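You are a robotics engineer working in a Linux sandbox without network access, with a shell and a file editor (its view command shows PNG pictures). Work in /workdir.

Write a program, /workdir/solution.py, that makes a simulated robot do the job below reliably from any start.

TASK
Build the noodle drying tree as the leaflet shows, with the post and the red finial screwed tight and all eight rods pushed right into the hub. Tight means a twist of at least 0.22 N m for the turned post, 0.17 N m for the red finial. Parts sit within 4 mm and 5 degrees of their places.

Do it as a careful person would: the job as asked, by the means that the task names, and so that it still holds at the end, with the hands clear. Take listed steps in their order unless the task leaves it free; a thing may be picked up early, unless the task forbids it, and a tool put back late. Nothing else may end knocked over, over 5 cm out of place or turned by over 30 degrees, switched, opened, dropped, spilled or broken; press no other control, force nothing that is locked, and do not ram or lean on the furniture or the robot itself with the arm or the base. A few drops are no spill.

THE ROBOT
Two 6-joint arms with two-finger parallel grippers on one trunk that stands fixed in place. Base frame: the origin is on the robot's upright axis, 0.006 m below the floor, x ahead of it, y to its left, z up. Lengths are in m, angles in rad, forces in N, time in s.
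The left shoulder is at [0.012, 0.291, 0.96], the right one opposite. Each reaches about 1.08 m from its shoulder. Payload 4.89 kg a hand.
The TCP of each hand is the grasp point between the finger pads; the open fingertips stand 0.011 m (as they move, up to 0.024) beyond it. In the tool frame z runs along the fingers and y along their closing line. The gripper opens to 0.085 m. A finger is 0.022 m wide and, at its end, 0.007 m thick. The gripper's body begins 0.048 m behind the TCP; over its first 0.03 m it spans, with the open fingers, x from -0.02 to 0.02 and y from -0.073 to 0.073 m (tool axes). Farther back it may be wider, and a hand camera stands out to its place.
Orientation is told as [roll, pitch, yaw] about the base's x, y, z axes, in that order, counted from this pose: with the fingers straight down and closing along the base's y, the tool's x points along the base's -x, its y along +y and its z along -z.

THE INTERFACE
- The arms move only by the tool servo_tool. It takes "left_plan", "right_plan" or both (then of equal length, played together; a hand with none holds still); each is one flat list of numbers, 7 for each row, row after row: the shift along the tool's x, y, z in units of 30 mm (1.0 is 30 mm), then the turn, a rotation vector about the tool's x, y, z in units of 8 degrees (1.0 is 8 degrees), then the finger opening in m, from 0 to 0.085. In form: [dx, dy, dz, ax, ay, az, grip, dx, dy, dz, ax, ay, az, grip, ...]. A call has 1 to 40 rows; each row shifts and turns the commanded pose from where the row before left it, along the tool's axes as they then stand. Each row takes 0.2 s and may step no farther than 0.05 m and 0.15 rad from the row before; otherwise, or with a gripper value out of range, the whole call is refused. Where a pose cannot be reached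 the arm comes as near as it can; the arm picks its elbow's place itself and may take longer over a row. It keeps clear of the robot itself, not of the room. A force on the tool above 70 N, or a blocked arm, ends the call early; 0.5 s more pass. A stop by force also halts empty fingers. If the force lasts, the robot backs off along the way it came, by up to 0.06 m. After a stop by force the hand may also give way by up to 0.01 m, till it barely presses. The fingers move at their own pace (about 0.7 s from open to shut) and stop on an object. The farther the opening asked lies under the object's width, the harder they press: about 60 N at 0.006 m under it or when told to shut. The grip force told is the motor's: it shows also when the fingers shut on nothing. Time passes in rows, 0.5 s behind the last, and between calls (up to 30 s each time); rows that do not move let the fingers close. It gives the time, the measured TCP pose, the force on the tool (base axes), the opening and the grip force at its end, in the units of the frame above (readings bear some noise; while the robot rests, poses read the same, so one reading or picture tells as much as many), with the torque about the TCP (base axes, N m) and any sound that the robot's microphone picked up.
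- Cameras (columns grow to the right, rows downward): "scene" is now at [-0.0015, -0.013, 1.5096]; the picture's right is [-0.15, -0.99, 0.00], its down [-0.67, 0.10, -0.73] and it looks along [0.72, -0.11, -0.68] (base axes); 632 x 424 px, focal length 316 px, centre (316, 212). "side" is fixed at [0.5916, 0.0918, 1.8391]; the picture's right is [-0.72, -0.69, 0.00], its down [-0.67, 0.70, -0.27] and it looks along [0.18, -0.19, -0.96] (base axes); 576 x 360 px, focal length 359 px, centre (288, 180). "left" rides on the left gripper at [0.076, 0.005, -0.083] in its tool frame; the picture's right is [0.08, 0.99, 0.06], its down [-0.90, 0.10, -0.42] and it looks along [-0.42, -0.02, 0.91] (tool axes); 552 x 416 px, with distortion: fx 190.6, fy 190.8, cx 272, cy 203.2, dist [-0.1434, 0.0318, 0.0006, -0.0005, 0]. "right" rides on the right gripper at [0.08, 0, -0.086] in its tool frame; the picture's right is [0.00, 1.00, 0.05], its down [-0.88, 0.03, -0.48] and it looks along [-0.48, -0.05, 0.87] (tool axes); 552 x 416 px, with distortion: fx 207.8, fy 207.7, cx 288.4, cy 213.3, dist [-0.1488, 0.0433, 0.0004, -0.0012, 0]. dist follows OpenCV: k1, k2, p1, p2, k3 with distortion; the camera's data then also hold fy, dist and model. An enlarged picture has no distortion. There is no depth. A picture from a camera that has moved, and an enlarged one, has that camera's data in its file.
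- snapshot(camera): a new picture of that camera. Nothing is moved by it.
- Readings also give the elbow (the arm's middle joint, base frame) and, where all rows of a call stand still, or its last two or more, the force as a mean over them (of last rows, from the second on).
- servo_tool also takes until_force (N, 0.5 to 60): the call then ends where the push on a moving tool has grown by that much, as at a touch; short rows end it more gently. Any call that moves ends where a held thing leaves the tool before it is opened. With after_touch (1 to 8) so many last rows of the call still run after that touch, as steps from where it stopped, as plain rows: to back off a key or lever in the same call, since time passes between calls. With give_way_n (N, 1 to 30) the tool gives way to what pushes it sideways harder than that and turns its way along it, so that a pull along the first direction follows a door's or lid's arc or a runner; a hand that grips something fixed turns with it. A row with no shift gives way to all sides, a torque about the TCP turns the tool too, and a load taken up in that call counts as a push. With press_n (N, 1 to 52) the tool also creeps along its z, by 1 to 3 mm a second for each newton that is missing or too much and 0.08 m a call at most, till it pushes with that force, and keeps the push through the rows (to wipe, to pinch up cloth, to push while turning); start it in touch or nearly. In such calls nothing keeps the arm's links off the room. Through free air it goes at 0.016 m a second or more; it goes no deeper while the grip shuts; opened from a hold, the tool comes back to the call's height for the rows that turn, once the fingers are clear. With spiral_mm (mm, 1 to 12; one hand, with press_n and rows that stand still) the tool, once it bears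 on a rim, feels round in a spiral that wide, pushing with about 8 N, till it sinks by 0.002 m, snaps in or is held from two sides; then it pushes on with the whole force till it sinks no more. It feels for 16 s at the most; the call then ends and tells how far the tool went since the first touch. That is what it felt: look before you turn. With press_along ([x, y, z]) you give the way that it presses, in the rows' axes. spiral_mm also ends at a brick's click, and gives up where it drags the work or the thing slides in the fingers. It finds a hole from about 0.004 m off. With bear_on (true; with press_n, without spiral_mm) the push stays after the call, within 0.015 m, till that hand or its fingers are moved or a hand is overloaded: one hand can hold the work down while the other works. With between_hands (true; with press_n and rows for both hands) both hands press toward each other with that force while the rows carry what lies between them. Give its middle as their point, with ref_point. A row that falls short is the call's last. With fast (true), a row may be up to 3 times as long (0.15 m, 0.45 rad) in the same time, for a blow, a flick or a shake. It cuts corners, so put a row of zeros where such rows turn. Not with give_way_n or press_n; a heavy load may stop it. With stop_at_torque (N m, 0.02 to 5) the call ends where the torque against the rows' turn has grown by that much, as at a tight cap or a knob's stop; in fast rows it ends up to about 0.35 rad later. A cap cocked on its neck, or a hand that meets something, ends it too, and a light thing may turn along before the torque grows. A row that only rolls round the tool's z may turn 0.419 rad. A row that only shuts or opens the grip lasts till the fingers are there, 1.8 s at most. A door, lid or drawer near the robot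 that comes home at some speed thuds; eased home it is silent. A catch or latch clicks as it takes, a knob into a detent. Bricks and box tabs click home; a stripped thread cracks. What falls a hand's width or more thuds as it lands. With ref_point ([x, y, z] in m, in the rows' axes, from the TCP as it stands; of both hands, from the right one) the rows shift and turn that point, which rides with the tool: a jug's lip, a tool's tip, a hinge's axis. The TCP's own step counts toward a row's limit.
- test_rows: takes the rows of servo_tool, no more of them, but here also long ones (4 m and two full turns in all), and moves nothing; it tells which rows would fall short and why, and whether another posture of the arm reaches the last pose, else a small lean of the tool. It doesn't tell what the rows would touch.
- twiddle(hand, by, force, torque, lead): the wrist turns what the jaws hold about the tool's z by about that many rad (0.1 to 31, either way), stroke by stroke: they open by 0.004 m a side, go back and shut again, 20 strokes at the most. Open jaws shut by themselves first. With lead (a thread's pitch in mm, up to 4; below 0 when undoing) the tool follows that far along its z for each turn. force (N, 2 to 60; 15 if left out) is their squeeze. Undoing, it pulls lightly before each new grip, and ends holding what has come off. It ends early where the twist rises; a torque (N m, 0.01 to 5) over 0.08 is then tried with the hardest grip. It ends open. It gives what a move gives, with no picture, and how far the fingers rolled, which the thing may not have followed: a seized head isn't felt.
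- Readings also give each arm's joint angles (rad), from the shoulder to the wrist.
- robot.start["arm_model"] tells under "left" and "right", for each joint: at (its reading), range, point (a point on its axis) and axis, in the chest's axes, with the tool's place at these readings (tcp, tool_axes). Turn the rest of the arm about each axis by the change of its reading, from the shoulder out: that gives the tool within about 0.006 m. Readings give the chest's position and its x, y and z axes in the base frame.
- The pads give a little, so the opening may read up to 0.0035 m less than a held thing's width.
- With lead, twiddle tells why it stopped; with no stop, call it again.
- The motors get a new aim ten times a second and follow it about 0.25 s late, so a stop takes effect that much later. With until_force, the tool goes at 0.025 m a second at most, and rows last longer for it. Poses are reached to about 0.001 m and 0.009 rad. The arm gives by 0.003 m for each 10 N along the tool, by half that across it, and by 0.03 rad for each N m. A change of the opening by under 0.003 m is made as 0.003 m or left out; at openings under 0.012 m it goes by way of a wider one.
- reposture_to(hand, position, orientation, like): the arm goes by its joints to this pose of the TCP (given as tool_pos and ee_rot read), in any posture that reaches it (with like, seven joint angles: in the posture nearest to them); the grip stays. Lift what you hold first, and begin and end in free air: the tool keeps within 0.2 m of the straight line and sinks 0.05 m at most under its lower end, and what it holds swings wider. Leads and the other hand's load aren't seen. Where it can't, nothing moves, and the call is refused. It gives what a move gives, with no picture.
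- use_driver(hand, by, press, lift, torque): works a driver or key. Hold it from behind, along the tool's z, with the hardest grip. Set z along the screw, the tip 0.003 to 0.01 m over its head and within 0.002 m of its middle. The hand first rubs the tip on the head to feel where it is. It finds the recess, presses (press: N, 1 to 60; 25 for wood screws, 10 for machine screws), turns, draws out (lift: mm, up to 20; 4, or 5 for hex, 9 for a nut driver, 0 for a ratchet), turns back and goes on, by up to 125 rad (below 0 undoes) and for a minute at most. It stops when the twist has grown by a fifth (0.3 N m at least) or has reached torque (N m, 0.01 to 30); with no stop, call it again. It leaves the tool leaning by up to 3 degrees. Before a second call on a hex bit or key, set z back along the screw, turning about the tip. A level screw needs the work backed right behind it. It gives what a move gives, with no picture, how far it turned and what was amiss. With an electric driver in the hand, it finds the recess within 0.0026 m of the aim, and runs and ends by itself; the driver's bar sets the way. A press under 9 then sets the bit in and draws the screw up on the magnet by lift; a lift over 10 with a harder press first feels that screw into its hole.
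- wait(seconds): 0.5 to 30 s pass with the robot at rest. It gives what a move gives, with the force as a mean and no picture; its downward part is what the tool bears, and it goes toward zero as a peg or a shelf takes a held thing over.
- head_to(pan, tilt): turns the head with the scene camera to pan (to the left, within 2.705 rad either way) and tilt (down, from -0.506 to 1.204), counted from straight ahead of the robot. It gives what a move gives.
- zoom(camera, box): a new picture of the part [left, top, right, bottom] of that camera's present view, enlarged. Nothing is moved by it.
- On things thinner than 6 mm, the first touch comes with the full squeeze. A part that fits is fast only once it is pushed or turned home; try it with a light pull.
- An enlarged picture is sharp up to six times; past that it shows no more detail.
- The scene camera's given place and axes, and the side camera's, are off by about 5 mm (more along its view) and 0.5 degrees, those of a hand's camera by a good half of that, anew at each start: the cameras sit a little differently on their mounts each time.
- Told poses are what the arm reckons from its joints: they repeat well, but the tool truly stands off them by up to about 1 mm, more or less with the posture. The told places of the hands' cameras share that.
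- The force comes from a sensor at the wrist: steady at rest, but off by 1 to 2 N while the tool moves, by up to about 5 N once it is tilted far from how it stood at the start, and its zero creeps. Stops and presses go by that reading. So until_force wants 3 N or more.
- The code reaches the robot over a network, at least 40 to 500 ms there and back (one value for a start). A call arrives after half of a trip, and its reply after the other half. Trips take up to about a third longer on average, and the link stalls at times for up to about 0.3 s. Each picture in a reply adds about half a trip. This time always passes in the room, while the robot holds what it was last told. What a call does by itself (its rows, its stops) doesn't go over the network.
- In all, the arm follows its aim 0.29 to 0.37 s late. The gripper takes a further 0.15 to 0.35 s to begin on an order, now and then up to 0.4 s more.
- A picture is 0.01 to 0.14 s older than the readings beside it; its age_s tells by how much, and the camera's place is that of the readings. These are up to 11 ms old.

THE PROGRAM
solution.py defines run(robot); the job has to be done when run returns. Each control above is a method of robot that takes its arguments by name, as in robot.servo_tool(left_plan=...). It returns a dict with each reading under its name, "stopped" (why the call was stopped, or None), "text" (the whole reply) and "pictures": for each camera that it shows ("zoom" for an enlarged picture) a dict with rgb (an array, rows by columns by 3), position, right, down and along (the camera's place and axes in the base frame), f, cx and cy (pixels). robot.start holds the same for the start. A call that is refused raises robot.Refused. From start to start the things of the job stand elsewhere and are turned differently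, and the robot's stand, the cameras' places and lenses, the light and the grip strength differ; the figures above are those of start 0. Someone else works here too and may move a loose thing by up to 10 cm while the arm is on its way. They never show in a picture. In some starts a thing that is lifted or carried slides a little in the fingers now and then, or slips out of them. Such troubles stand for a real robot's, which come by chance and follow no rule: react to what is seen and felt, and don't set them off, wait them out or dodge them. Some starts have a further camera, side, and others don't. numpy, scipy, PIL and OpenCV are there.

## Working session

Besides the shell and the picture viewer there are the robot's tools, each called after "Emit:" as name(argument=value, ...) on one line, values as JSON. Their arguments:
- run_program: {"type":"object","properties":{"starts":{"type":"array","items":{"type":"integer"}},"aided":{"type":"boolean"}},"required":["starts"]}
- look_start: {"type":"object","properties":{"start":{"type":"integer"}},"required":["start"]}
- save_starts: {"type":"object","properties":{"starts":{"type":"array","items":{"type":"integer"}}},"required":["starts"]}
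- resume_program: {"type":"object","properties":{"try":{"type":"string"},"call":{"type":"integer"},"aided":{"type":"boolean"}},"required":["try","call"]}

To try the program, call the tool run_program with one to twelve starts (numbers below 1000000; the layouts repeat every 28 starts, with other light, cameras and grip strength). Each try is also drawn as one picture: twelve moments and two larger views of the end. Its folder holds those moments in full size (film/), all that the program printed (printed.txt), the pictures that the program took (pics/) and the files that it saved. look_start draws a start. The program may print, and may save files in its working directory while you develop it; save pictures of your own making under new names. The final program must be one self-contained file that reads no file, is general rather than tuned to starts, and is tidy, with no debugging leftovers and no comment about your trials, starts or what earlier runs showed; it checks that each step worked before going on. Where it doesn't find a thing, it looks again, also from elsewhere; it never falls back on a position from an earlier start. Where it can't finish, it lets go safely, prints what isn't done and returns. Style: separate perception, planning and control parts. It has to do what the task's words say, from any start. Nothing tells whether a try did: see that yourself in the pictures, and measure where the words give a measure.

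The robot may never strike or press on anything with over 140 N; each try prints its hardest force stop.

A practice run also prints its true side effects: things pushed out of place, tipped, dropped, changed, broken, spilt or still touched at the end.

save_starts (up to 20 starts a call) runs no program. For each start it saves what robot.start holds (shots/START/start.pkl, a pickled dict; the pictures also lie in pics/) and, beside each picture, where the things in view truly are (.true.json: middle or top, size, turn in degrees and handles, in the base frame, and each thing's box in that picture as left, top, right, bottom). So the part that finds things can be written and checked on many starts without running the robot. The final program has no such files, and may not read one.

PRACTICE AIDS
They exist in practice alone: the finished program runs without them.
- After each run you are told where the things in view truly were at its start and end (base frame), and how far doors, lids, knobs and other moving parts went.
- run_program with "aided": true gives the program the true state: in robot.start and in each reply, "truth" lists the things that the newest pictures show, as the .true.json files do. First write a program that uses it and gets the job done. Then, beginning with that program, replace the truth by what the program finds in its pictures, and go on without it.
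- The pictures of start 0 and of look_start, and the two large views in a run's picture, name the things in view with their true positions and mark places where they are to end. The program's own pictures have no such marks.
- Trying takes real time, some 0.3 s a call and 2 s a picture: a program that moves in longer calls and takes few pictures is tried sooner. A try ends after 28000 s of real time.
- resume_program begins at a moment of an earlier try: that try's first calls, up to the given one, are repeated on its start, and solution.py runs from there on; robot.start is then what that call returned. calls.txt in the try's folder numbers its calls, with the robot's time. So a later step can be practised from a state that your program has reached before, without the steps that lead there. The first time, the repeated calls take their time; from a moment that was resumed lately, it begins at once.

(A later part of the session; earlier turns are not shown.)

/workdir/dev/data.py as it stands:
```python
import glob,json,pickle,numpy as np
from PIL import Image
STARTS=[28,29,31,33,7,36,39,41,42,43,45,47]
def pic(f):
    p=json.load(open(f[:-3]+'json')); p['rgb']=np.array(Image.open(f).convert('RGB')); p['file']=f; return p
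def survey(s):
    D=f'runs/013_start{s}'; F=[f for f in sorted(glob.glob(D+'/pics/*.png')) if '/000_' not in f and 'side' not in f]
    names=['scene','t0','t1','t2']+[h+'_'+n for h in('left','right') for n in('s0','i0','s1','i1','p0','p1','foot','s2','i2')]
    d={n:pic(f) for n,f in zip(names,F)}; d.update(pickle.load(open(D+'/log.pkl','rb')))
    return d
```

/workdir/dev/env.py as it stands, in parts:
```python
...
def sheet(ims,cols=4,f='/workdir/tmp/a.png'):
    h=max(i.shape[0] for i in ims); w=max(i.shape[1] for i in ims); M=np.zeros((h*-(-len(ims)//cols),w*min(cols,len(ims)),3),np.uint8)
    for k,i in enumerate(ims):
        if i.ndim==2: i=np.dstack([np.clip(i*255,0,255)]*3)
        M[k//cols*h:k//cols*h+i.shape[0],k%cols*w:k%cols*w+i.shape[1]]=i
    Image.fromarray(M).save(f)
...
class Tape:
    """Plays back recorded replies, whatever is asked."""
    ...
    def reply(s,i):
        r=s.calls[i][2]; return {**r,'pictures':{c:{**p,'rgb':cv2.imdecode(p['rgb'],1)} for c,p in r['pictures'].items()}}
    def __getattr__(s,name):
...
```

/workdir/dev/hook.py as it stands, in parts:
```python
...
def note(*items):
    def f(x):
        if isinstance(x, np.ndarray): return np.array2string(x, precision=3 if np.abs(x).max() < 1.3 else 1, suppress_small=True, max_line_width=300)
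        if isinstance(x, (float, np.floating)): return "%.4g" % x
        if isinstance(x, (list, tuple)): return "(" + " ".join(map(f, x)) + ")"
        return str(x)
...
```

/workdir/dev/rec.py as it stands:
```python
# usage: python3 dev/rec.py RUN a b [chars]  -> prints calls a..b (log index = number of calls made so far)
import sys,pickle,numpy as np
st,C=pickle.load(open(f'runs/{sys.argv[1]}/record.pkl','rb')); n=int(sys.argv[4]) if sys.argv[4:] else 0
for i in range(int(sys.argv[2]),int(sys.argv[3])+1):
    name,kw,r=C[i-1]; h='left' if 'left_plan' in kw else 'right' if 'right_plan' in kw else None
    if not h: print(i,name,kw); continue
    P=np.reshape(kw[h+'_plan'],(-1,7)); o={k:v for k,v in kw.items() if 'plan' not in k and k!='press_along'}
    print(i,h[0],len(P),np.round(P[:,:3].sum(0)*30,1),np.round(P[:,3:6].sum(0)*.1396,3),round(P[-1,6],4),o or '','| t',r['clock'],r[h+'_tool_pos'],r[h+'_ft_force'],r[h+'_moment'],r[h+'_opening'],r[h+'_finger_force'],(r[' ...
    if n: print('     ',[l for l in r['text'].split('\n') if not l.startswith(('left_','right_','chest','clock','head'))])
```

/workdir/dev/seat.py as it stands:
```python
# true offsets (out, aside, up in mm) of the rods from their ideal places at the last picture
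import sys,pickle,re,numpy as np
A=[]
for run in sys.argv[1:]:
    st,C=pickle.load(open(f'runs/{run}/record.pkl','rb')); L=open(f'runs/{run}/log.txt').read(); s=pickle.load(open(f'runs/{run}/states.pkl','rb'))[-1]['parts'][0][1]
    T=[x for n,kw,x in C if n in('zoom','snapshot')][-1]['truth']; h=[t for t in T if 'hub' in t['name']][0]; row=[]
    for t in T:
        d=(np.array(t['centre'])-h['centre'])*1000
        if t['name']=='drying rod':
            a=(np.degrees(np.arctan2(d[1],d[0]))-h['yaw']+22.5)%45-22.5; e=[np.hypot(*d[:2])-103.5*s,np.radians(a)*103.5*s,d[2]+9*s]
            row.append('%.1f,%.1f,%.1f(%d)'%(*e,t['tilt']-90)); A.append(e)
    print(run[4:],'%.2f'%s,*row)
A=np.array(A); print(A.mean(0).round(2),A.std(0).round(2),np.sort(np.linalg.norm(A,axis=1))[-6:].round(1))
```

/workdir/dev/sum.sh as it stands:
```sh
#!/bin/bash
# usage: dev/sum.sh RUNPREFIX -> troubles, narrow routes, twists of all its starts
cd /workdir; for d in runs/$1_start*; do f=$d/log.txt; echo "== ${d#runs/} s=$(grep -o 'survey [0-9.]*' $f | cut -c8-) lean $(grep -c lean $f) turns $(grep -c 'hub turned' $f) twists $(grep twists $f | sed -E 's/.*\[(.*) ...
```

Emit:
run_program(starts=[56,59,62,58,60,63,67,71,73,75], aided=true)

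```text
start 56: the program ran to its end; ended at 878 s after 423 calls; force stops 0; side effects: none; picture: runs/023_start56/film.png
truly, at the start (base frame, m): marble foot middle [0.792, -0.066, 0.76], turned 105.0 degrees; eight-sided hub middle [0.978, -0.266, 0.767], turned -57.0 degrees; drying rod middle [0.921, 0.318, 0.769], turned 101.0 degrees; drying rod middle [0.929, 0.277, 0.769], turned 101.0 degrees; drying rod middle [0.937, 0.235, 0.769], turned 101.0 degrees; drying rod middle [0.944, 0.194, 0.769], turned 101.0 degrees; drying rod middle [0.779, -0.415, 0.769], turned 103.0 degrees; drying rod middle [0.788, -0.455, 0.769], turned 103.0 degrees; drying rod middle [0.795, -0.477, 0.769], turned 103.0 degrees; drying rod middle [0.807, -0.535, 0.769], turned 103.0 degrees; turned post middle [1.066, 0.088, 0.764], turned -145.0 degrees; red finial middle [0.792, -0.237, 0.76], turned -178.0 degrees; rod rest middle [0.793, -0.474, 0.758], turned -77.0 degrees; tonic water can middle [0.76, -0.741, 0.804], turned 115.0 degrees
truly, at the end (base frame, m): marble foot middle [0.793, -0.066, 0.76], turned 104.0 degrees; eight-sided hub middle [0.792, -0.066, 0.94], turned -83.0 degrees; drying rod middle [0.78, 0.031, 0.93], turned -173.0 degrees; drying rod middle [0.695, -0.077, 0.93], turned -84.0 degrees; drying rod middle [0.732, -0.143, 0.93], turned -38.0 degrees; drying rod middle [0.852, 0.011, 0.93], turned 143.0 degrees; drying rod middle [0.716, -0.005, 0.93], turned -128.0 degrees; drying rod middle [0.804, -0.163, 0.93], turned 6.0 degrees; drying rod middle [0.869, -0.126, 0.93], turned 53.0 degrees; drying rod middle [0.889, -0.054, 0.929], turned 97.0 degrees; turned post middle [0.793, -0.066, 0.867], turned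 -28.0 degrees; red finial middle [0.793, -0.066, 0.975], turned 96.0 degrees
The noodle drying tree is built.
calls 423 cpu 41 MB 380

start 59: the program ran to its end; ended at 947 s after 441 calls; force stops 0; side effects: none; picture: runs/023_start59/film.png
truly, at the start (base frame, m): marble foot middle [0.828, 0.031, 0.752], turned -110.0 degrees; eight-sided hub middle [0.882, -0.15, 0.759], turned -89.0 degrees; drying rod middle [0.768, 0.38, 0.761], turned 119.0 degrees; drying rod middle [0.789, 0.342, 0.761], turned 119.0 degrees; drying rod middle [0.81, 0.304, 0.761], turned 119.0 degrees; drying rod middle [0.831, 0.266, 0.761], turned -61.0 degrees; drying rod middle [0.712, -0.25, 0.761], turned 106.0 degrees; drying rod middle [0.724, -0.291, 0.761], turned 106.0 degrees; drying rod middle [0.736, -0.333, 0.761], turned 106.0 degrees; drying rod middle [0.748, -0.375, 0.761], turned 106.0 degrees; turned post middle [1.038, 0.275, 0.756], turned 123.0 degrees; red finial middle [0.795, -0.179, 0.752], turned 19.0 degrees; rod rest middle [0.799, 0.324, 0.749], turned -61.0 degrees; rod rest middle [0.73, -0.311, 0.749], turned -74.0 degrees; post block middle [0.992, 0.219, 0.749], turned -54.0 degrees
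truly, at the end (base frame, m): marble foot middle [0.827, 0.031, 0.752], turned -112.0 degrees; eight-sided hub middle [0.827, 0.031, 0.941], turned -152.0 degrees; drying rod middle [0.737, -0.019, 0.93], turned -61.0 degrees; drying rod middle [0.778, 0.121, 0.93], turned -151.0 degrees; drying rod middle [0.856, 0.129, 0.93], turned 164.0 degrees; drying rod middle [0.918, 0.079, 0.93], turned 119.0 degrees; drying rod middle [0.797, -0.068, 0.93], turned -17.0 degrees; drying rod middle [0.728, 0.059, 0.93], turned -105.0 degrees; drying rod middle [0.877, -0.059, 0.931], turned 30.0 degrees; drying rod middle [0.926, 0.003, 0.931], turned 74.0 degrees; turned post middle [0.827, 0.031, 0.865], turned 51.0 degrees; red finial middle [0.827, 0.031, 0.978], turned -82.0 degrees
The noodle drying tree is built.
calls 441 cpu 49 MB 379

start 62: the program ran to its end; ended at 1016 s after 460 calls; force stops 0; side effects: none; picture: runs/023_start62/film.png
truly, at the start (base frame, m): marble foot middle [0.674, 0.004, 0.747], turned -158.0 degrees; eight-sided hub middle [0.903, -0.089, 0.754], turned -175.0 degrees; drying rod middle [0.838, 0.359, 0.756], turned 100.0 degrees; drying rod middle [0.846, 0.316, 0.756], turned 100.0 degrees; drying rod middle [0.853, 0.275, 0.756], turned 100.0 degrees; drying rod middle [0.861, 0.23, 0.756], turned 100.0 degrees; drying rod middle [0.654, -0.31, 0.756], turned 112.0 degrees; drying rod middle [0.67, -0.35, 0.756], turned 112.0 degrees; drying rod middle [0.686, -0.389, 0.756], turned 112.0 degrees; drying rod middle [0.702, -0.429, 0.756], turned 112.0 degrees; turned post middle [0.947, 0.029, 0.76], turned -126.0 degrees; red finial middle [0.719, -0.18, 0.747], turned -11.0 degrees; rod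 rest middle [0.678, -0.369, 0.745], turned -68.0 degrees; post block middle [0.897, 0.121, 0.744], turned -47.0 degrees; rod rest middle [0.849, 0.296, 0.745], turned -80.0 degrees; tonic water can middle [0.881, -0.342, 0.79], turned 138.0 degrees
truly, at the end (base frame, m): marble foot middle [0.673, 0.002, 0.747], turned -159.0 degrees; eight-sided hub middle [0.673, 0.002, 0.938], turned -177.0 degrees; drying rod middle [0.669, 0.106, 0.927], turned -177.0 degrees; drying rod middle [0.743, 0.079, 0.927], turned 138.0 degrees; drying rod middle [0.777, 0.008, 0.927], turned 92.0 degrees; drying rod middle [0.678, -0.101, 0.927], turned 3.0 degrees; drying rod middle [0.596, 0.072, 0.927], turned -132.0 degrees; drying rod middle [0.75, -0.067, 0.927], turned 48.0 degrees; drying rod middle [0.602, -0.073, 0.927], turned -44.0 degrees; drying rod middle [0.57, -0.003, 0.928], turned -88.0 degrees; turned post middle [0.673, 0.002, 0.861], turned 55.0 degrees; red finial middle [0.673, 0.002, 0.975], turned 151.0 degrees
The noodle drying tree is built.
calls 460 cpu 52 MB 381

start 58: the program ran to its end; ended at 1006 s after 464 calls; force stops 0; side effects: none; picture: runs/023_start58/film.png
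truly, at the start (base frame, m): marble foot middle [0.757, 0.001, 0.755], turned 163.0 degrees; eight-sided hub middle [0.988, -0.148, 0.761], turned -156.0 degrees; drying rod middle [0.93, 0.425, 0.763], turned 49.0 degrees; drying rod middle [0.903, 0.394, 0.763], turned 49.0 degrees; drying rod middle [0.876, 0.363, 0.763], turned 49.0 degrees; drying rod middle [0.849, 0.332, 0.763], turned 49.0 degrees; drying rod middle [0.848, -0.34, 0.763], turned 126.0 degrees; drying rod middle [0.872, -0.373, 0.763], turned 126.0 degrees; drying rod middle [0.895, -0.405, 0.763], turned 126.0 degrees; drying rod middle [0.92, -0.44, 0.763], turned 126.0 degrees; turned post middle [1.021, 0.071, 0.758], turned 64.0 degrees; red finial middle [0.784, -0.178, 0.755], turned 27.0 degrees; chilli sauce bottle middle [0.632, -0.384, 0.826], turned 68.0 degrees; rod rest middle [0.89, 0.379, 0.753], turned -131.0 degrees; rod rest middle [0.884, -0.389, 0.753], turned -54.0 degrees; post block middle [0.994, 0.155, 0.752], turned -122.0 degrees
truly, at the end (base frame, m): marble foot middle [0.757, 0.001, 0.755], turned 163.0 degrees; eight-sided hub middle [0.757, 0.001, 0.934], turned -172.0 degrees; drying rod middle [0.698, -0.076, 0.923], turned -37.0 degrees; drying rod middle [0.66, -0.012, 0.924], turned 97.0 degrees; drying rod middle [0.815, 0.078, 0.923], turned -37.0 degrees; drying rod middle [0.743, 0.098, 0.923], turned 8.0 degrees; drying rod middle [0.679, 0.06, 0.923], turned 52.0 degrees; drying rod middle [0.769, -0.095, 0.924], turned -173.0 degrees; drying rod middle [0.834, -0.057, 0.923], turned -126.0 degrees; drying rod middle [0.853, 0.015, 0.923], turned 98.0 degrees; turned post middle [0.757, 0.001, 0.861], turned -46.0 degrees; red finial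 middle [0.757, 0.001, 0.969], turned 18.0 degrees; chilli sauce bottle middle [0.632, -0.384, 0.826], turned 68.0 degrees
The noodle drying tree is built.
calls 464 cpu 41 MB 388

start 60: the program ran to its end; ended at 962 s after 424 calls; force stops 0; side effects: none; picture: runs/023_start60/film.png
truly, at the start (base frame, m): marble foot middle [0.723, 0.13, 0.762], turned 128.0 degrees; eight-sided hub middle [0.973, -0.061, 0.768], turned -86.0 degrees; drying rod middle [0.783, 0.43, 0.77], turned 109.0 degrees; drying rod middle [0.796, 0.391, 0.77], turned 109.0 degrees; drying rod middle [0.81, 0.352, 0.77], turned 109.0 degrees; drying rod middle [0.824, 0.313, 0.77], turned 109.0 degrees; drying rod middle [0.838, -0.241, 0.77], turned 71.0 degrees; drying rod middle [0.824, -0.28, 0.77], turned 71.0 degrees; drying rod middle [0.811, -0.319, 0.77], turned 71.0 degrees; drying rod middle [0.798, -0.358, 0.77], turned 71.0 degrees; turned post middle [0.96, 0.206, 0.765], turned -99.0 degrees; red finial middle [0.719, -0.071, 0.762], turned 20.0 degrees; rod rest middle [0.818, -0.299, 0.759], turned -109.0 degrees; potato masher middle [0.636, 0.515, 0.882], turned -72.0 degrees
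truly, at the end (base frame, m): marble foot middle [0.722, 0.129, 0.762], turned 127.0 degrees; eight-sided hub middle [0.722, 0.128, 0.942], turned -91.0 degrees; drying rod middle [0.724, 0.226, 0.931], turned 179.0 degrees; drying rod middle [0.655, 0.199, 0.931], turned 42.0 degrees; drying rod middle [0.793, 0.196, 0.932], turned 135.0 degrees; drying rod middle [0.82, 0.126, 0.931], turned 89.0 degrees; drying rod middle [0.625, 0.129, 0.931], turned -90.0 degrees; drying rod middle [0.651, 0.061, 0.931], turned -45.0 degrees; drying rod middle [0.791, 0.059, 0.931], turned 45.0 degrees; drying rod middle [0.72, 0.031, 0.931], turned -1.0 degrees; turned post middle [0.722, 0.129, 0.869], turned -29.0 degrees; red finial middle [0.722, 0.129, 0.976], turned 86.0 degrees; potato masher middle [0.636, 0.515, 0.882], turned -72.0 degrees
The noodle drying tree is built.
calls 424 cpu 44 MB 379

start 63: the program ran to its end; ended at 1114 s after 441 calls; force stops 0; side effects: none; picture: runs/023_start63/film.png
truly, at the start (base frame, m): marble foot middle [0.735, 0.192, 0.747], turned -83.0 degrees; eight-sided hub middle [0.9, -0.022, 0.754], turned 36.0 degrees; drying rod middle [0.731, 0.472, 0.756], turned 54.0 degrees; drying rod middle [0.707, 0.439, 0.756], turned 54.0 degrees; drying rod middle [0.68, 0.401, 0.756], turned 54.0 degrees; drying rod middle [0.656, 0.368, 0.756], turned 54.0 degrees; drying rod middle [0.731, -0.122, 0.756], turned -86.0 degrees; drying rod middle [0.733, -0.166, 0.756], turned 94.0 degrees; drying rod middle [0.736, -0.209, 0.756], turned 94.0 degrees; drying rod middle [0.739, -0.253, 0.756], turned -86.0 degrees; turned post middle [0.91, 0.48, 0.751], turned 110.0 degrees; red finial middle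 [0.745, 0.062, 0.747], turned 67.0 degrees; rod rest middle [0.694, 0.42, 0.745], turned -126.0 degrees; post block middle [0.864, 0.394, 0.744], turned -22.0 degrees; rod rest middle [0.734, -0.186, 0.745], turned -86.0 degrees; chick peas tin middle [0.545, 0.607, 0.786], turned 25.0 degrees
truly, at the end (base frame, m): marble foot middle [0.735, 0.192, 0.747], turned -83.0 degrees; eight-sided hub middle [0.735, 0.192, 0.937], turned 39.0 degrees; drying rod middle [0.633, 0.204, 0.927], turned 83.0 degrees; drying rod middle [0.671, 0.273, 0.926], turned 39.0 degrees; drying rod middle [0.838, 0.182, 0.926], turned -96.0 degrees; drying rod middle [0.816, 0.256, 0.926], turned -51.0 degrees; drying rod middle [0.655, 0.127, 0.926], turned 128.0 degrees; drying rod middle [0.725, 0.09, 0.926], turned -6.0 degrees; drying rod middle [0.747, 0.294, 0.926], turned 174.0 degrees; drying rod middle [0.799, 0.111, 0.926], turned -143.0 degrees; turned post middle [0.735, 0.192, 0.86], turned 3.0 degrees; red finial middle [0.735, 0.192, 0.974], turned 126.0 degrees
The noodle drying tree is built.
calls 441 cpu 44 MB 382

start 67: the program ran to its end; ended at 1056 s after 542 calls; force stops 0; side effects: none; picture: runs/023_start67/film.png
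truly, at the start (base frame, m): marble foot middle [0.914, -0.233, 0.761], turned -115.0 degrees; eight-sided hub middle [0.945, -0.395, 0.769], turned -59.0 degrees; drying rod middle [0.922, 0.204, 0.77], turned 74.0 degrees; drying rod middle [0.91, 0.161, 0.77], turned 74.0 degrees; drying rod middle [0.898, 0.121, 0.77], turned 74.0 degrees; drying rod middle [0.885, 0.076, 0.77], turned 74.0 degrees; drying rod middle [0.77, -0.524, 0.77], turned 65.0 degrees; drying rod middle [0.752, -0.564, 0.77], turned 65.0 degrees; drying rod middle [0.733, -0.605, 0.77], turned 65.0 degrees; drying rod middle [0.715, -0.645, 0.77], turned -115.0 degrees; turned post middle [1.05, -0.081, 0.765], turned 80.0 degrees; red finial middle [0.736, -0.24, 0.761], turned -90.0 degrees; tonic water can middle [0.599, -0.432, 0.804], turned -39.0 degrees; rod rest middle [0.743, -0.583, 0.759], turned -115.0 degrees
truly, at the end (base frame, m): marble foot middle [0.914, -0.233, 0.761], turned -116.0 degrees; eight-sided hub middle [0.915, -0.233, 0.956], turned 126.0 degrees; drying rod middle [0.854, -0.148, 0.945], turned 35.0 degrees; drying rod middle [0.932, -0.13, 0.945], turned 176.0 degrees; drying rod middle [0.81, -0.217, 0.944], turned -97.0 degrees; drying rod middle [0.829, -0.296, 0.945], turned -53.0 degrees; drying rod middle [0.898, -0.338, 0.944], turned -9.0 degrees; drying rod middle [1.0, -0.172, 0.944], turned 125.0 degrees; drying rod middle [1.019, -0.251, 0.944], turned 81.0 degrees; drying rod middle [0.976, -0.32, 0.944], turned -145.0 degrees; turned post middle [0.914, -0.233, 0.877], turned -87.0 degrees; red finial middle [0.914, -0.233, 0.993], turned -176.0 degrees; tonic water can middle [0.599, -0.432, 0.804], turned -39.0 degrees
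The noodle drying tree is built.
calls 542 cpu 52 MB 383

start 71: the program ran to its end; ended at 1184 s after 588 calls; force stops 0; side effects: none; picture: runs/023_start71/film.png
truly, at the start (base frame, m): marble foot middle [0.802, 0.225, 0.751], turned -59.0 degrees; eight-sided hub middle [0.914, 0.032, 0.758], turned -160.0 degrees; drying rod middle [0.646, 0.562, 0.76], turned 97.0 degrees; drying rod middle [0.659, 0.498, 0.76], turned 97.0 degrees; drying rod middle [0.665, 0.453, 0.76], turned 97.0 degrees; drying rod middle [0.671, 0.408, 0.76], turned 97.0 degrees; drying rod middle [0.889, -0.089, 0.76], turned 82.0 degrees; drying rod middle [0.882, -0.134, 0.76], turned 82.0 degrees; drying rod middle [0.876, -0.179, 0.76], turned 82.0 degrees; drying rod middle [0.87, -0.224, 0.76], turned 82.0 degrees; turned post middle [0.968, 0.403, 0.755], turned 107.0 degrees; red finial middle [0.806, 0.028, 0.751], turned -44.0 degrees; rod rest middle [0.662, 0.477, 0.748], turned -83.0 degrees; rod rest middle [0.879, -0.155, 0.748], turned -98.0 degrees; plum tomatoes tin middle [0.849, 0.559, 0.789], turned -93.0 degrees; post block middle [0.868, 0.42, 0.748], turned -75.0 degrees
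truly, at the end (base frame, m): marble foot middle [0.802, 0.226, 0.751], turned -59.0 degrees; eight-sided hub middle [0.802, 0.226, 0.949], turned 96.0 degrees; drying rod middle [0.695, 0.214, 0.937], turned -83.0 degrees; drying rod middle [0.718, 0.293, 0.938], turned -128.0 degrees; drying rod middle [0.869, 0.311, 0.937], turned 142.0 degrees; drying rod middle [0.909, 0.239, 0.937], turned 98.0 degrees; drying rod middle [0.886, 0.159, 0.938], turned -128.0 degrees; drying rod middle [0.814, 0.119, 0.937], turned 6.0 degrees; drying rod middle [0.735, 0.142, 0.938], turned -40.0 degrees; drying rod middle [0.791, 0.333, 0.937], turned -173.0 degrees; turned post middle [0.802, 0.226, 0.869], turned 11.0 degrees; red finial middle [0.802, 0.226, 0.987], turned -30.0 degrees
The noodle drying tree is built.
calls 588 cpu 57 MB 389

start 73: the program ran to its end; ended at 920 s after 419 calls; force stops 0; side effects: none; picture: runs/023_start73/film.png
truly, at the start (base frame, m): marble foot middle [0.76, 0.262, 0.754], turned 16.0 degrees; eight-sided hub middle [0.95, 0.092, 0.761], turned 63.0 degrees; drying rod middle [0.777, 0.623, 0.763], turned 91.0 degrees; drying rod middle [0.778, 0.578, 0.763], turned 91.0 degrees; drying rod middle [0.779, 0.533, 0.763], turned 91.0 degrees; drying rod middle [0.779, 0.488, 0.763], turned 91.0 degrees; drying rod middle [0.714, -0.13, 0.763], turned 91.0 degrees; drying rod middle [0.73, -0.157, 0.763], turned 91.0 degrees; drying rod middle [0.731, -0.202, 0.763], turned 91.0 degrees; drying rod middle [0.731, -0.247, 0.763], turned 91.0 degrees; turned post middle [0.938, 0.271, 0.758], turned 39.0 degrees; red finial middle [0.788, 0.11, 0.754], turned -74.0 degrees; rod rest middle [0.778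, 0.557, 0.752], turned -89.0 degrees; rod rest middle [0.73, -0.178, 0.752], turned -89.0 degrees; potato masher middle [0.951, 0.53, 0.873], turned -164.0 degrees; post block middle [0.933, 0.37, 0.751], turned -89.0 degrees
truly, at the end (base frame, m): marble foot middle [0.76, 0.262, 0.754], turned 16.0 degrees; eight-sided hub middle [0.76, 0.263, 0.951], turned 47.0 degrees; drying rod middle [0.682, 0.335, 0.939], turned -133.0 degrees; drying rod middle [0.867, 0.267, 0.939], turned 93.0 degrees; drying rod middle [0.833, 0.341, 0.939], turned 138.0 degrees; drying rod middle [0.756, 0.369, 0.939], turned -177.0 degrees; drying rod middle [0.688, 0.184, 0.939], turned -43.0 degrees; drying rod middle [0.654, 0.258, 0.94], turned -86.0 degrees; drying rod middle [0.765, 0.156, 0.939], turned 3.0 degrees; drying rod middle [0.839, 0.191, 0.939], turned 48.0 degrees; turned post middle [0.76, 0.262, 0.871], turned -88.0 degrees; red finial middle [0.76, 0.262, 0.989], turned -133.0 degrees
The noodle drying tree is built.
calls 419 cpu 45 MB 389

start 75: the program ran to its end; ended at 1166 s after 793 calls; force stops 0; side effects: none; picture: runs/023_start75/film.png
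truly, at the start (base frame, m): marble foot middle [0.818, 0.103, 0.752], turned -4.0 degrees; eight-sided hub middle [0.96, -0.063, 0.759], turned -33.0 degrees; drying rod middle [0.802, 0.47, 0.761], turned 71.0 degrees; drying rod middle [0.787, 0.425, 0.761], turned 71.0 degrees; drying rod middle [0.771, 0.381, 0.761], turned 71.0 degrees; drying rod middle [0.756, 0.336, 0.761], turned 71.0 degrees; drying rod middle [0.797, -0.189, 0.761], turned 115.0 degrees; drying rod middle [0.817, -0.232, 0.761], turned 115.0 degrees; drying rod middle [0.836, -0.275, 0.761], turned 115.0 degrees; drying rod middle [0.856, -0.318, 0.761], turned 115.0 degrees; turned post middle [0.978, 0.172, 0.756], turned -111.0 degrees; red finial middle [0.795, -0.117, 0.752], turned 119.0 degrees; rod rest middle [0.779, 0.404, 0.749], turned -109.0 degrees; rod rest middle [0.826, -0.252, 0.749], turned -65.0 degrees; post block middle [0.941, 0.295, 0.748], turned -96.0 degrees
truly, at the end (base frame, m): marble foot middle [0.818, 0.103, 0.752], turned -4.0 degrees; eight-sided hub middle [0.819, 0.103, 0.957], turned -10.0 degrees; drying rod middle [0.802, 0.47, 0.761], turned 71.0 degrees; drying rod middle [0.787, 0.425, 0.761], turned 71.0 degrees; drying rod middle [0.771, 0.381, 0.761], turned 71.0 degrees; drying rod middle [0.756, 0.336, 0.761], turned 71.0 degrees; drying rod middle [0.797, -0.189, 0.761], turned 115.0 degrees; drying rod middle [0.817, -0.232, 0.761], turned 115.0 degrees; drying rod middle [0.836, -0.275, 0.761], turned 115.0 degrees; drying rod middle [0.856, -0.318, 0.761], turned 115.0 degrees; turned post middle [0.818, 0.103, 0.874], turned -155.0 degrees; red finial middle [0.94, 0.02, 0.754], turned 164.0 degrees
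Stopped because the finial was not found. Not done: screwing the finial on, pushing rod 1 in, pushing rod 2 in, pushing rod 3 in, pushing rod 4 in, pushing rod 5 in, pushing rod 6 in, pushing rod 7 in, pushing rod 8 in, checking the rods.
calls 793 cpu 290 MB 523
```

```bash
cd /workdir && sed -i 's/max_line_width=300/max_line_width=3000/' dev/hook.py; dev/sum.sh 023 4 2>&1; python3 dev/seat.py 023_start{56,59,62,58,60,63,67,71,73} | tail -1; grep -c "true up" runs/023*/log.txt | tr '\n' ' '; n=$(grep "finial on" runs/023_start75/log.txt | sed 's/\].*//;s/\[//'); dev/lg 023_start75 $n 330 170 | head -40
```

```text
== 023_start56 s=0.9338 lean 0 turns 0 twists 23(0.13 0.23 0.49) 34(0.25 0.28 0.54) 
== 023_start58 s=0.9307 lean 0 turns 0 twists 22(0.3 0.29 0.42) 32(0.31 0.32 0.55) 
[47] TROUBLE the post is not where it was
== 023_start59 s=0.9886 lean 0 turns 0 twists 25(0.19 0.19 0.4) 24(0.18 0.18 0.4) 
== 023_start60 s=0.9368 lean 0 turns 0 twists 34(0.28 0.27 0.47) 25(0.21 0.21 0.45) 
== 023_start62 s=0.9941 lean 0 turns 0 twists 38(0.33 0.35 0.6) 27(0.2 0.27 0.5) 
== 023_start63 s=0.989 lean 0 turns 0 twists 44(0.28 0.3 0.34) 9(0.17 0.29 0.43) 
== 023_start67 s=1.01 lean 1 turns 1 twists 36(0.31 0.34 0.6) 12(0.12 0.25 0.52) 
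[158] TROUBLE the hub is not where it was
== 023_start71 s=1.03 lean 15 turns 1 twists 34(0.28 0.28 0.44) 21(0.16 0.17 0.34) 
== 023_start73 s=1.024 lean 1 turns 0 twists 20(0.19 0.18 0.32) 20(0.15 0.18 0.46) 
== 023_start75 s=1.072 lean 0 turns 0 twists 34(0.27 0.28 0.64) 
[55] TROUBLE the left hand was stopped on its way: the arm was blocked; the commanded pose is now th
[190] TROUBLE the left hand was stopped on its way: the held thing left the tool; the commanded pose
[251] TROUBLE the finial was not found
[311] TROUBLE the finial was not found
[ 0.8   0.05 -2.2 ] [0.5  0.99 0.51] [3.4 3.4 3.4 3.4 3.5 3.8]
runs/023_start56/log.txt:0 runs/023_start58/log.txt:2 runs/023_start59/log.txt:1 runs/023_start60/log.txt:0 runs/023_start62/log.txt:1 runs/023_start63/log.txt:0 runs/023_start67/log.txt:1 runs/023_start71/log.txt:6 runs/023_start73/log.txt:0 runs/023_start75/log.txt:0 [181] ===== screwing the finial on 338.8
[182] take finial left cost 1.245 at [-0.002 -0.     0.011] [ 0.255  0.045 -0.966] tool [ 0.254  0.041 -0.966]
[184] lying finial 0.9556 [ 1.5 -0.2  0. ]
[186] reach left [ 1.6 -0.2  0. ] [ 0.272 -0.395  0.046] None
[187] closed -0.001126 21.7 [ 0.7 -1.2  0.5]
[189] held finial 0.9304 [-0.237 -0.313 -0.575] [-0.005  0.017  0.003]
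[189] mounting cost 0.8767 [ 0.236 -0.142 -0.961]
[190] TROUBLE the left hand was stopped on its way: stopped in row 6 (left hand): the held thing left the tool; the commanded pose is now the measured one
[201] inspect [0.994 0.989 1.    0.986 1.    0.951] [0.819 0.103 0.752]
[201] seat post 0.7663 [-0.    -0.001 -0.001]
[201] offsets -0.0/-0.0 0.0/0.0
[223] found again? finial [0.938 0.02  0.758] [ 0.695 -0.718 -0.048] 0.5821
[226] found again? finial [0.938 0.02  0.758] [ 0.693 -0.717 -0.073] 0.6209
[236] found again? finial [0.941 0.018 0.76 ] [ 0.024 -0.033 -0.999] 0.5371
[237] found again? finial [0.941 0.018 0.753] [-0.005  0.004  1.   ] 0.6007
[239] found again? finial [0.941 0.018 0.761] [ 0.025 -0.03  -0.999] 0.5106
[240] found again? finial [0.941 0.018 0.753] [-0.011 -0.     1.   ] 0.6039
[242] found again? finial [0.942 0.018 0.757] [ 0.002 -0.008 -1.   ] 0.511
[243] found again? finial [0.941 0.018 0.753] [-0.004  0.001  1.   ] 0.5914
[247] found again? finial [0.939 0.02  0.756] [ 0.78  -0.626  0.005] 0.6206
[250] found again? finial [0.939 0.02  0.756] [ 0.779 -0.627  0.003] 0.6341
[251] TROUBLE the finial was not found
[261] inspect [0.994 1.    1.    0.992 1.    0.94 ] [0.82  0.103 0.752]
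[261] seat post 0.7658 [-0.014 -0.016 -0.039]
[261] offsets -0.0/-0.1 0.0/0.0
[295] found again? finial [0.941 0.017 0.761] [ 0.036  0.019 -0.999] 0.5202
[296] found again? finial [0.941 0.018 0.753] [-0.009  0.01   1.   ] 0.6026
[298] found again? finial [0.942 0.019 0.753] [-0.002 -0.007 -1.   ] 0.481
[299] found again? finial [0.941 0.018 0.753] [-0.004  0.004  1.   ] 0.5726
[301] found again? finial [0.942 0.02  0.75 ] [ 0.001 -0.005 -1.   ] 0.5283
[305] found again? finial [0.939 0.02  0.755] [ 0.778 -0.628  0.007] 0.6022
[308] found again? finial [0.939 0.02  0.755] [ 0.778 -0.629  0.003] 0.5931
[310] found again? finial [0.939 0.02  0.755] [ 0.777 -0.629  0.003] 0.6305
[311] TROUBLE the finial was not found
[330] found again? finial [0.939 0.021 0.756] [ 0.529 -0.834  0.157] 0.6042
```

View /workdir/runs/023_start75/film.png

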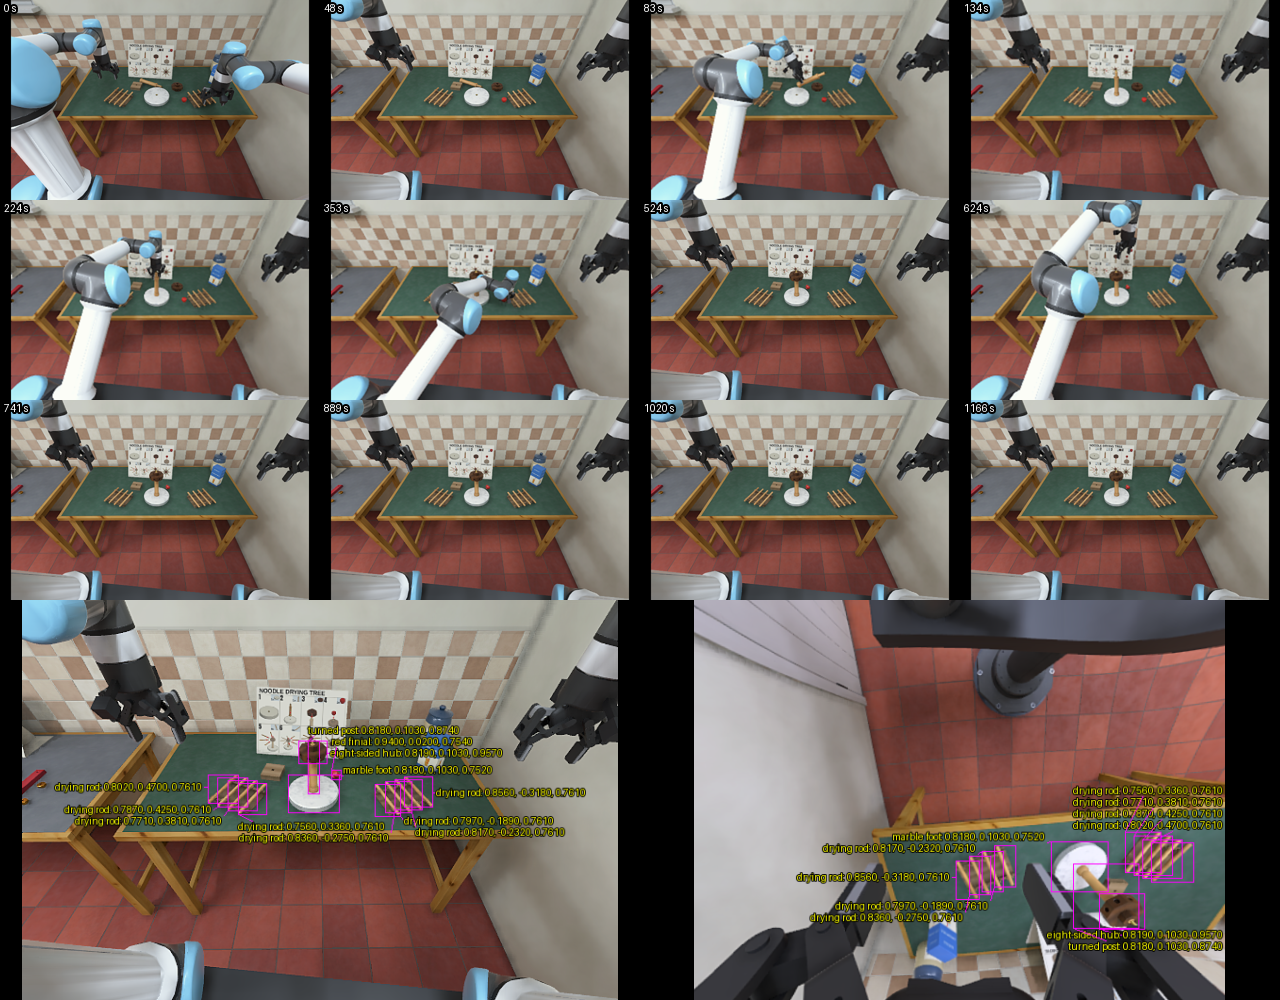

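```bash
cd /workdir && dev/lg 023_start75 44 62 200; python3 dev/rec.py 023_start75 55 56 | cut -c1-400; cat > tmp/t.py <<'E'
import sys,re; sys.path.insert(0,'dev')
from env import *
t=Tape('023_start75'); ims=[]
for n in (222,223,235,236,246,247,183,184):
    r=t.reply(n-1)
    if r['pictures']:
        im=list(r['pictures'].values())[0]['rgb']; h,w=im.shape[:2]; ims.append(im[h//2-150:h//2+150,w//2-150:w//2+150]); print(n,t.calls[n-1][1],[x for x in r['truth'] if 'finial' in x['name']])
sheet([cv2.resize(i,None,fx=1.3,fy=1.3) for i in ims],3)
E
python3 tmp/t.py
```

```text
[44] survey 1.072 0.7356 ((foot [0.818 0.103 0.752]) (post [0.978 0.172 0.756]) (hub [ 0.959 -0.063  0.759]) (finial [ 0.795 -0.117  0.752])) 13
[44] ===== screwing the post into the foot 47.6
[44] take post left cost 5.85 at [-0.011 -0.003 -0.048] [ 0.766  0.205 -0.609] tool [ 0.415  0.502 -0.759]
[46] lying post 0.971 [0.591 0.222 0.001]
[48] reach left [0.481 0.257 0.002] [-1.4 -0.2  0.2] None
[49] closed -0.001452 21.8 [2.4 0.3 0.7]
[51] held post 0.935 [-13.5   0.5  22.1] [ 0.013  0.214 -0.019]
[51] mounting cost 7.223 [ 0.846  0.32  -0.426]
[53] tree [1.] [ 1.04  -0.186  0.759]
[54] held post 0.9312 [-3.8  0.1 18.2] [-0.001  0.271 -0.   ]
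[55] TROUBLE the left hand was stopped on its way: stopped in row 7 (left hand): the arm was blocked; the commanded pose is now the measured one
[55] mounting cost 119.9 [ 0.925  0.341 -0.168]
[57] held post 0.9097 [ 0.3 -0.2  3.6] [0.001 0.066 0.001]
[57] take post right cost 3.811 at [-0.003 -0.003  0.018] [ 0.353  0.354 -0.866] tool [ 0.248  0.421 -0.873]
[61] reach right [0.662 0.731 0.872] [-1.4  0.4 -1. ] None
[62] closed 0.002648 36.1 [-1.4 -3.9  1.3]
55 l 7 [20.6 -1.  37.4] [-0.005 -0.272 -0.   ] 0.0242  | t 75.5 [0.7904, 0.0905, 0.8538] [4.7, -0.8, -2.1] [0.05, 0.18, 0.26] 0.0288 17.4 stopped in row 7 (left ha
56 l 29 [-107.9 -142.4   23.9] [1.473 0.156 1.773] 0.0242  | t 83.2 [0.7913, 0.0632, 0.9427] [-0.4, -0.5, -2.1] [0.07, -0.07, 0.06] 0.0283 17.7 
222 {'camera': 'left', 'box': [267, 115, 359, 184]} [{'name': 'red finial', 'centre': [0.94, 0.02, 0.754], 'size': [0.041, 0.041, 0.032], 'yaw': 164.0, 'tilt': 50, 'foot_top_z': [0.724, 0.785]}]
223 {'camera': 'scene', 'box': [279, 148, 384, 218]} [{'name': 'red finial', 'centre': [0.94, 0.02, 0.754], 'size': [0.041, 0.041, 0.032], 'yaw': 164.0, 'tilt': 50, 'foot_top_z': [0.724, 0.785]}]
235 {'camera': 'right', 'box': [240, 119, 332, 188]} [{'name': 'red finial', 'centre': [0.94, 0.02, 0.754], 'size': [0.041, 0.041, 0.032], 'yaw': 164.0, 'tilt': 50, 'foot_top_z': [0.724, 0.785]}]
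236 {'camera': 'scene', 'box': [279, 149, 384, 219]} [{'name': 'red finial', 'centre': [0.94, 0.02, 0.754], 'size': [0.041, 0.041, 0.032], 'yaw': 164.0, 'tilt': 50, 'foot_top_z': [0.724, 0.785]}]
246 {'camera': 'right', 'box': [193, 57, 289, 128]} [{'name': 'red finial', 'centre': [0.94, 0.02, 0.754], 'size': [0.041, 0.041, 0.032], 'yaw': 164.0, 'tilt': 50, 'foot_top_z': [0.724, 0.785]}]
247 {'camera': 'scene', 'box': [279, 148, 384, 219]} [{'name': 'red finial', 'centre': [0.94, 0.02, 0.754], 'size': [0.041, 0.041, 0.032], 'yaw': 164.0, 'tilt': 50, 'foot_top_z': [0.724, 0.785]}]
184 {'camera': 'left'} [{'name': 'red finial', 'centre': [0.795, -0.117, 0.752], 'size': [0.041, 0.041, 0.032], 'yaw': 119.0, 'tilt': 0, 'foot_top_z': [0.735, 0.768]}]
```

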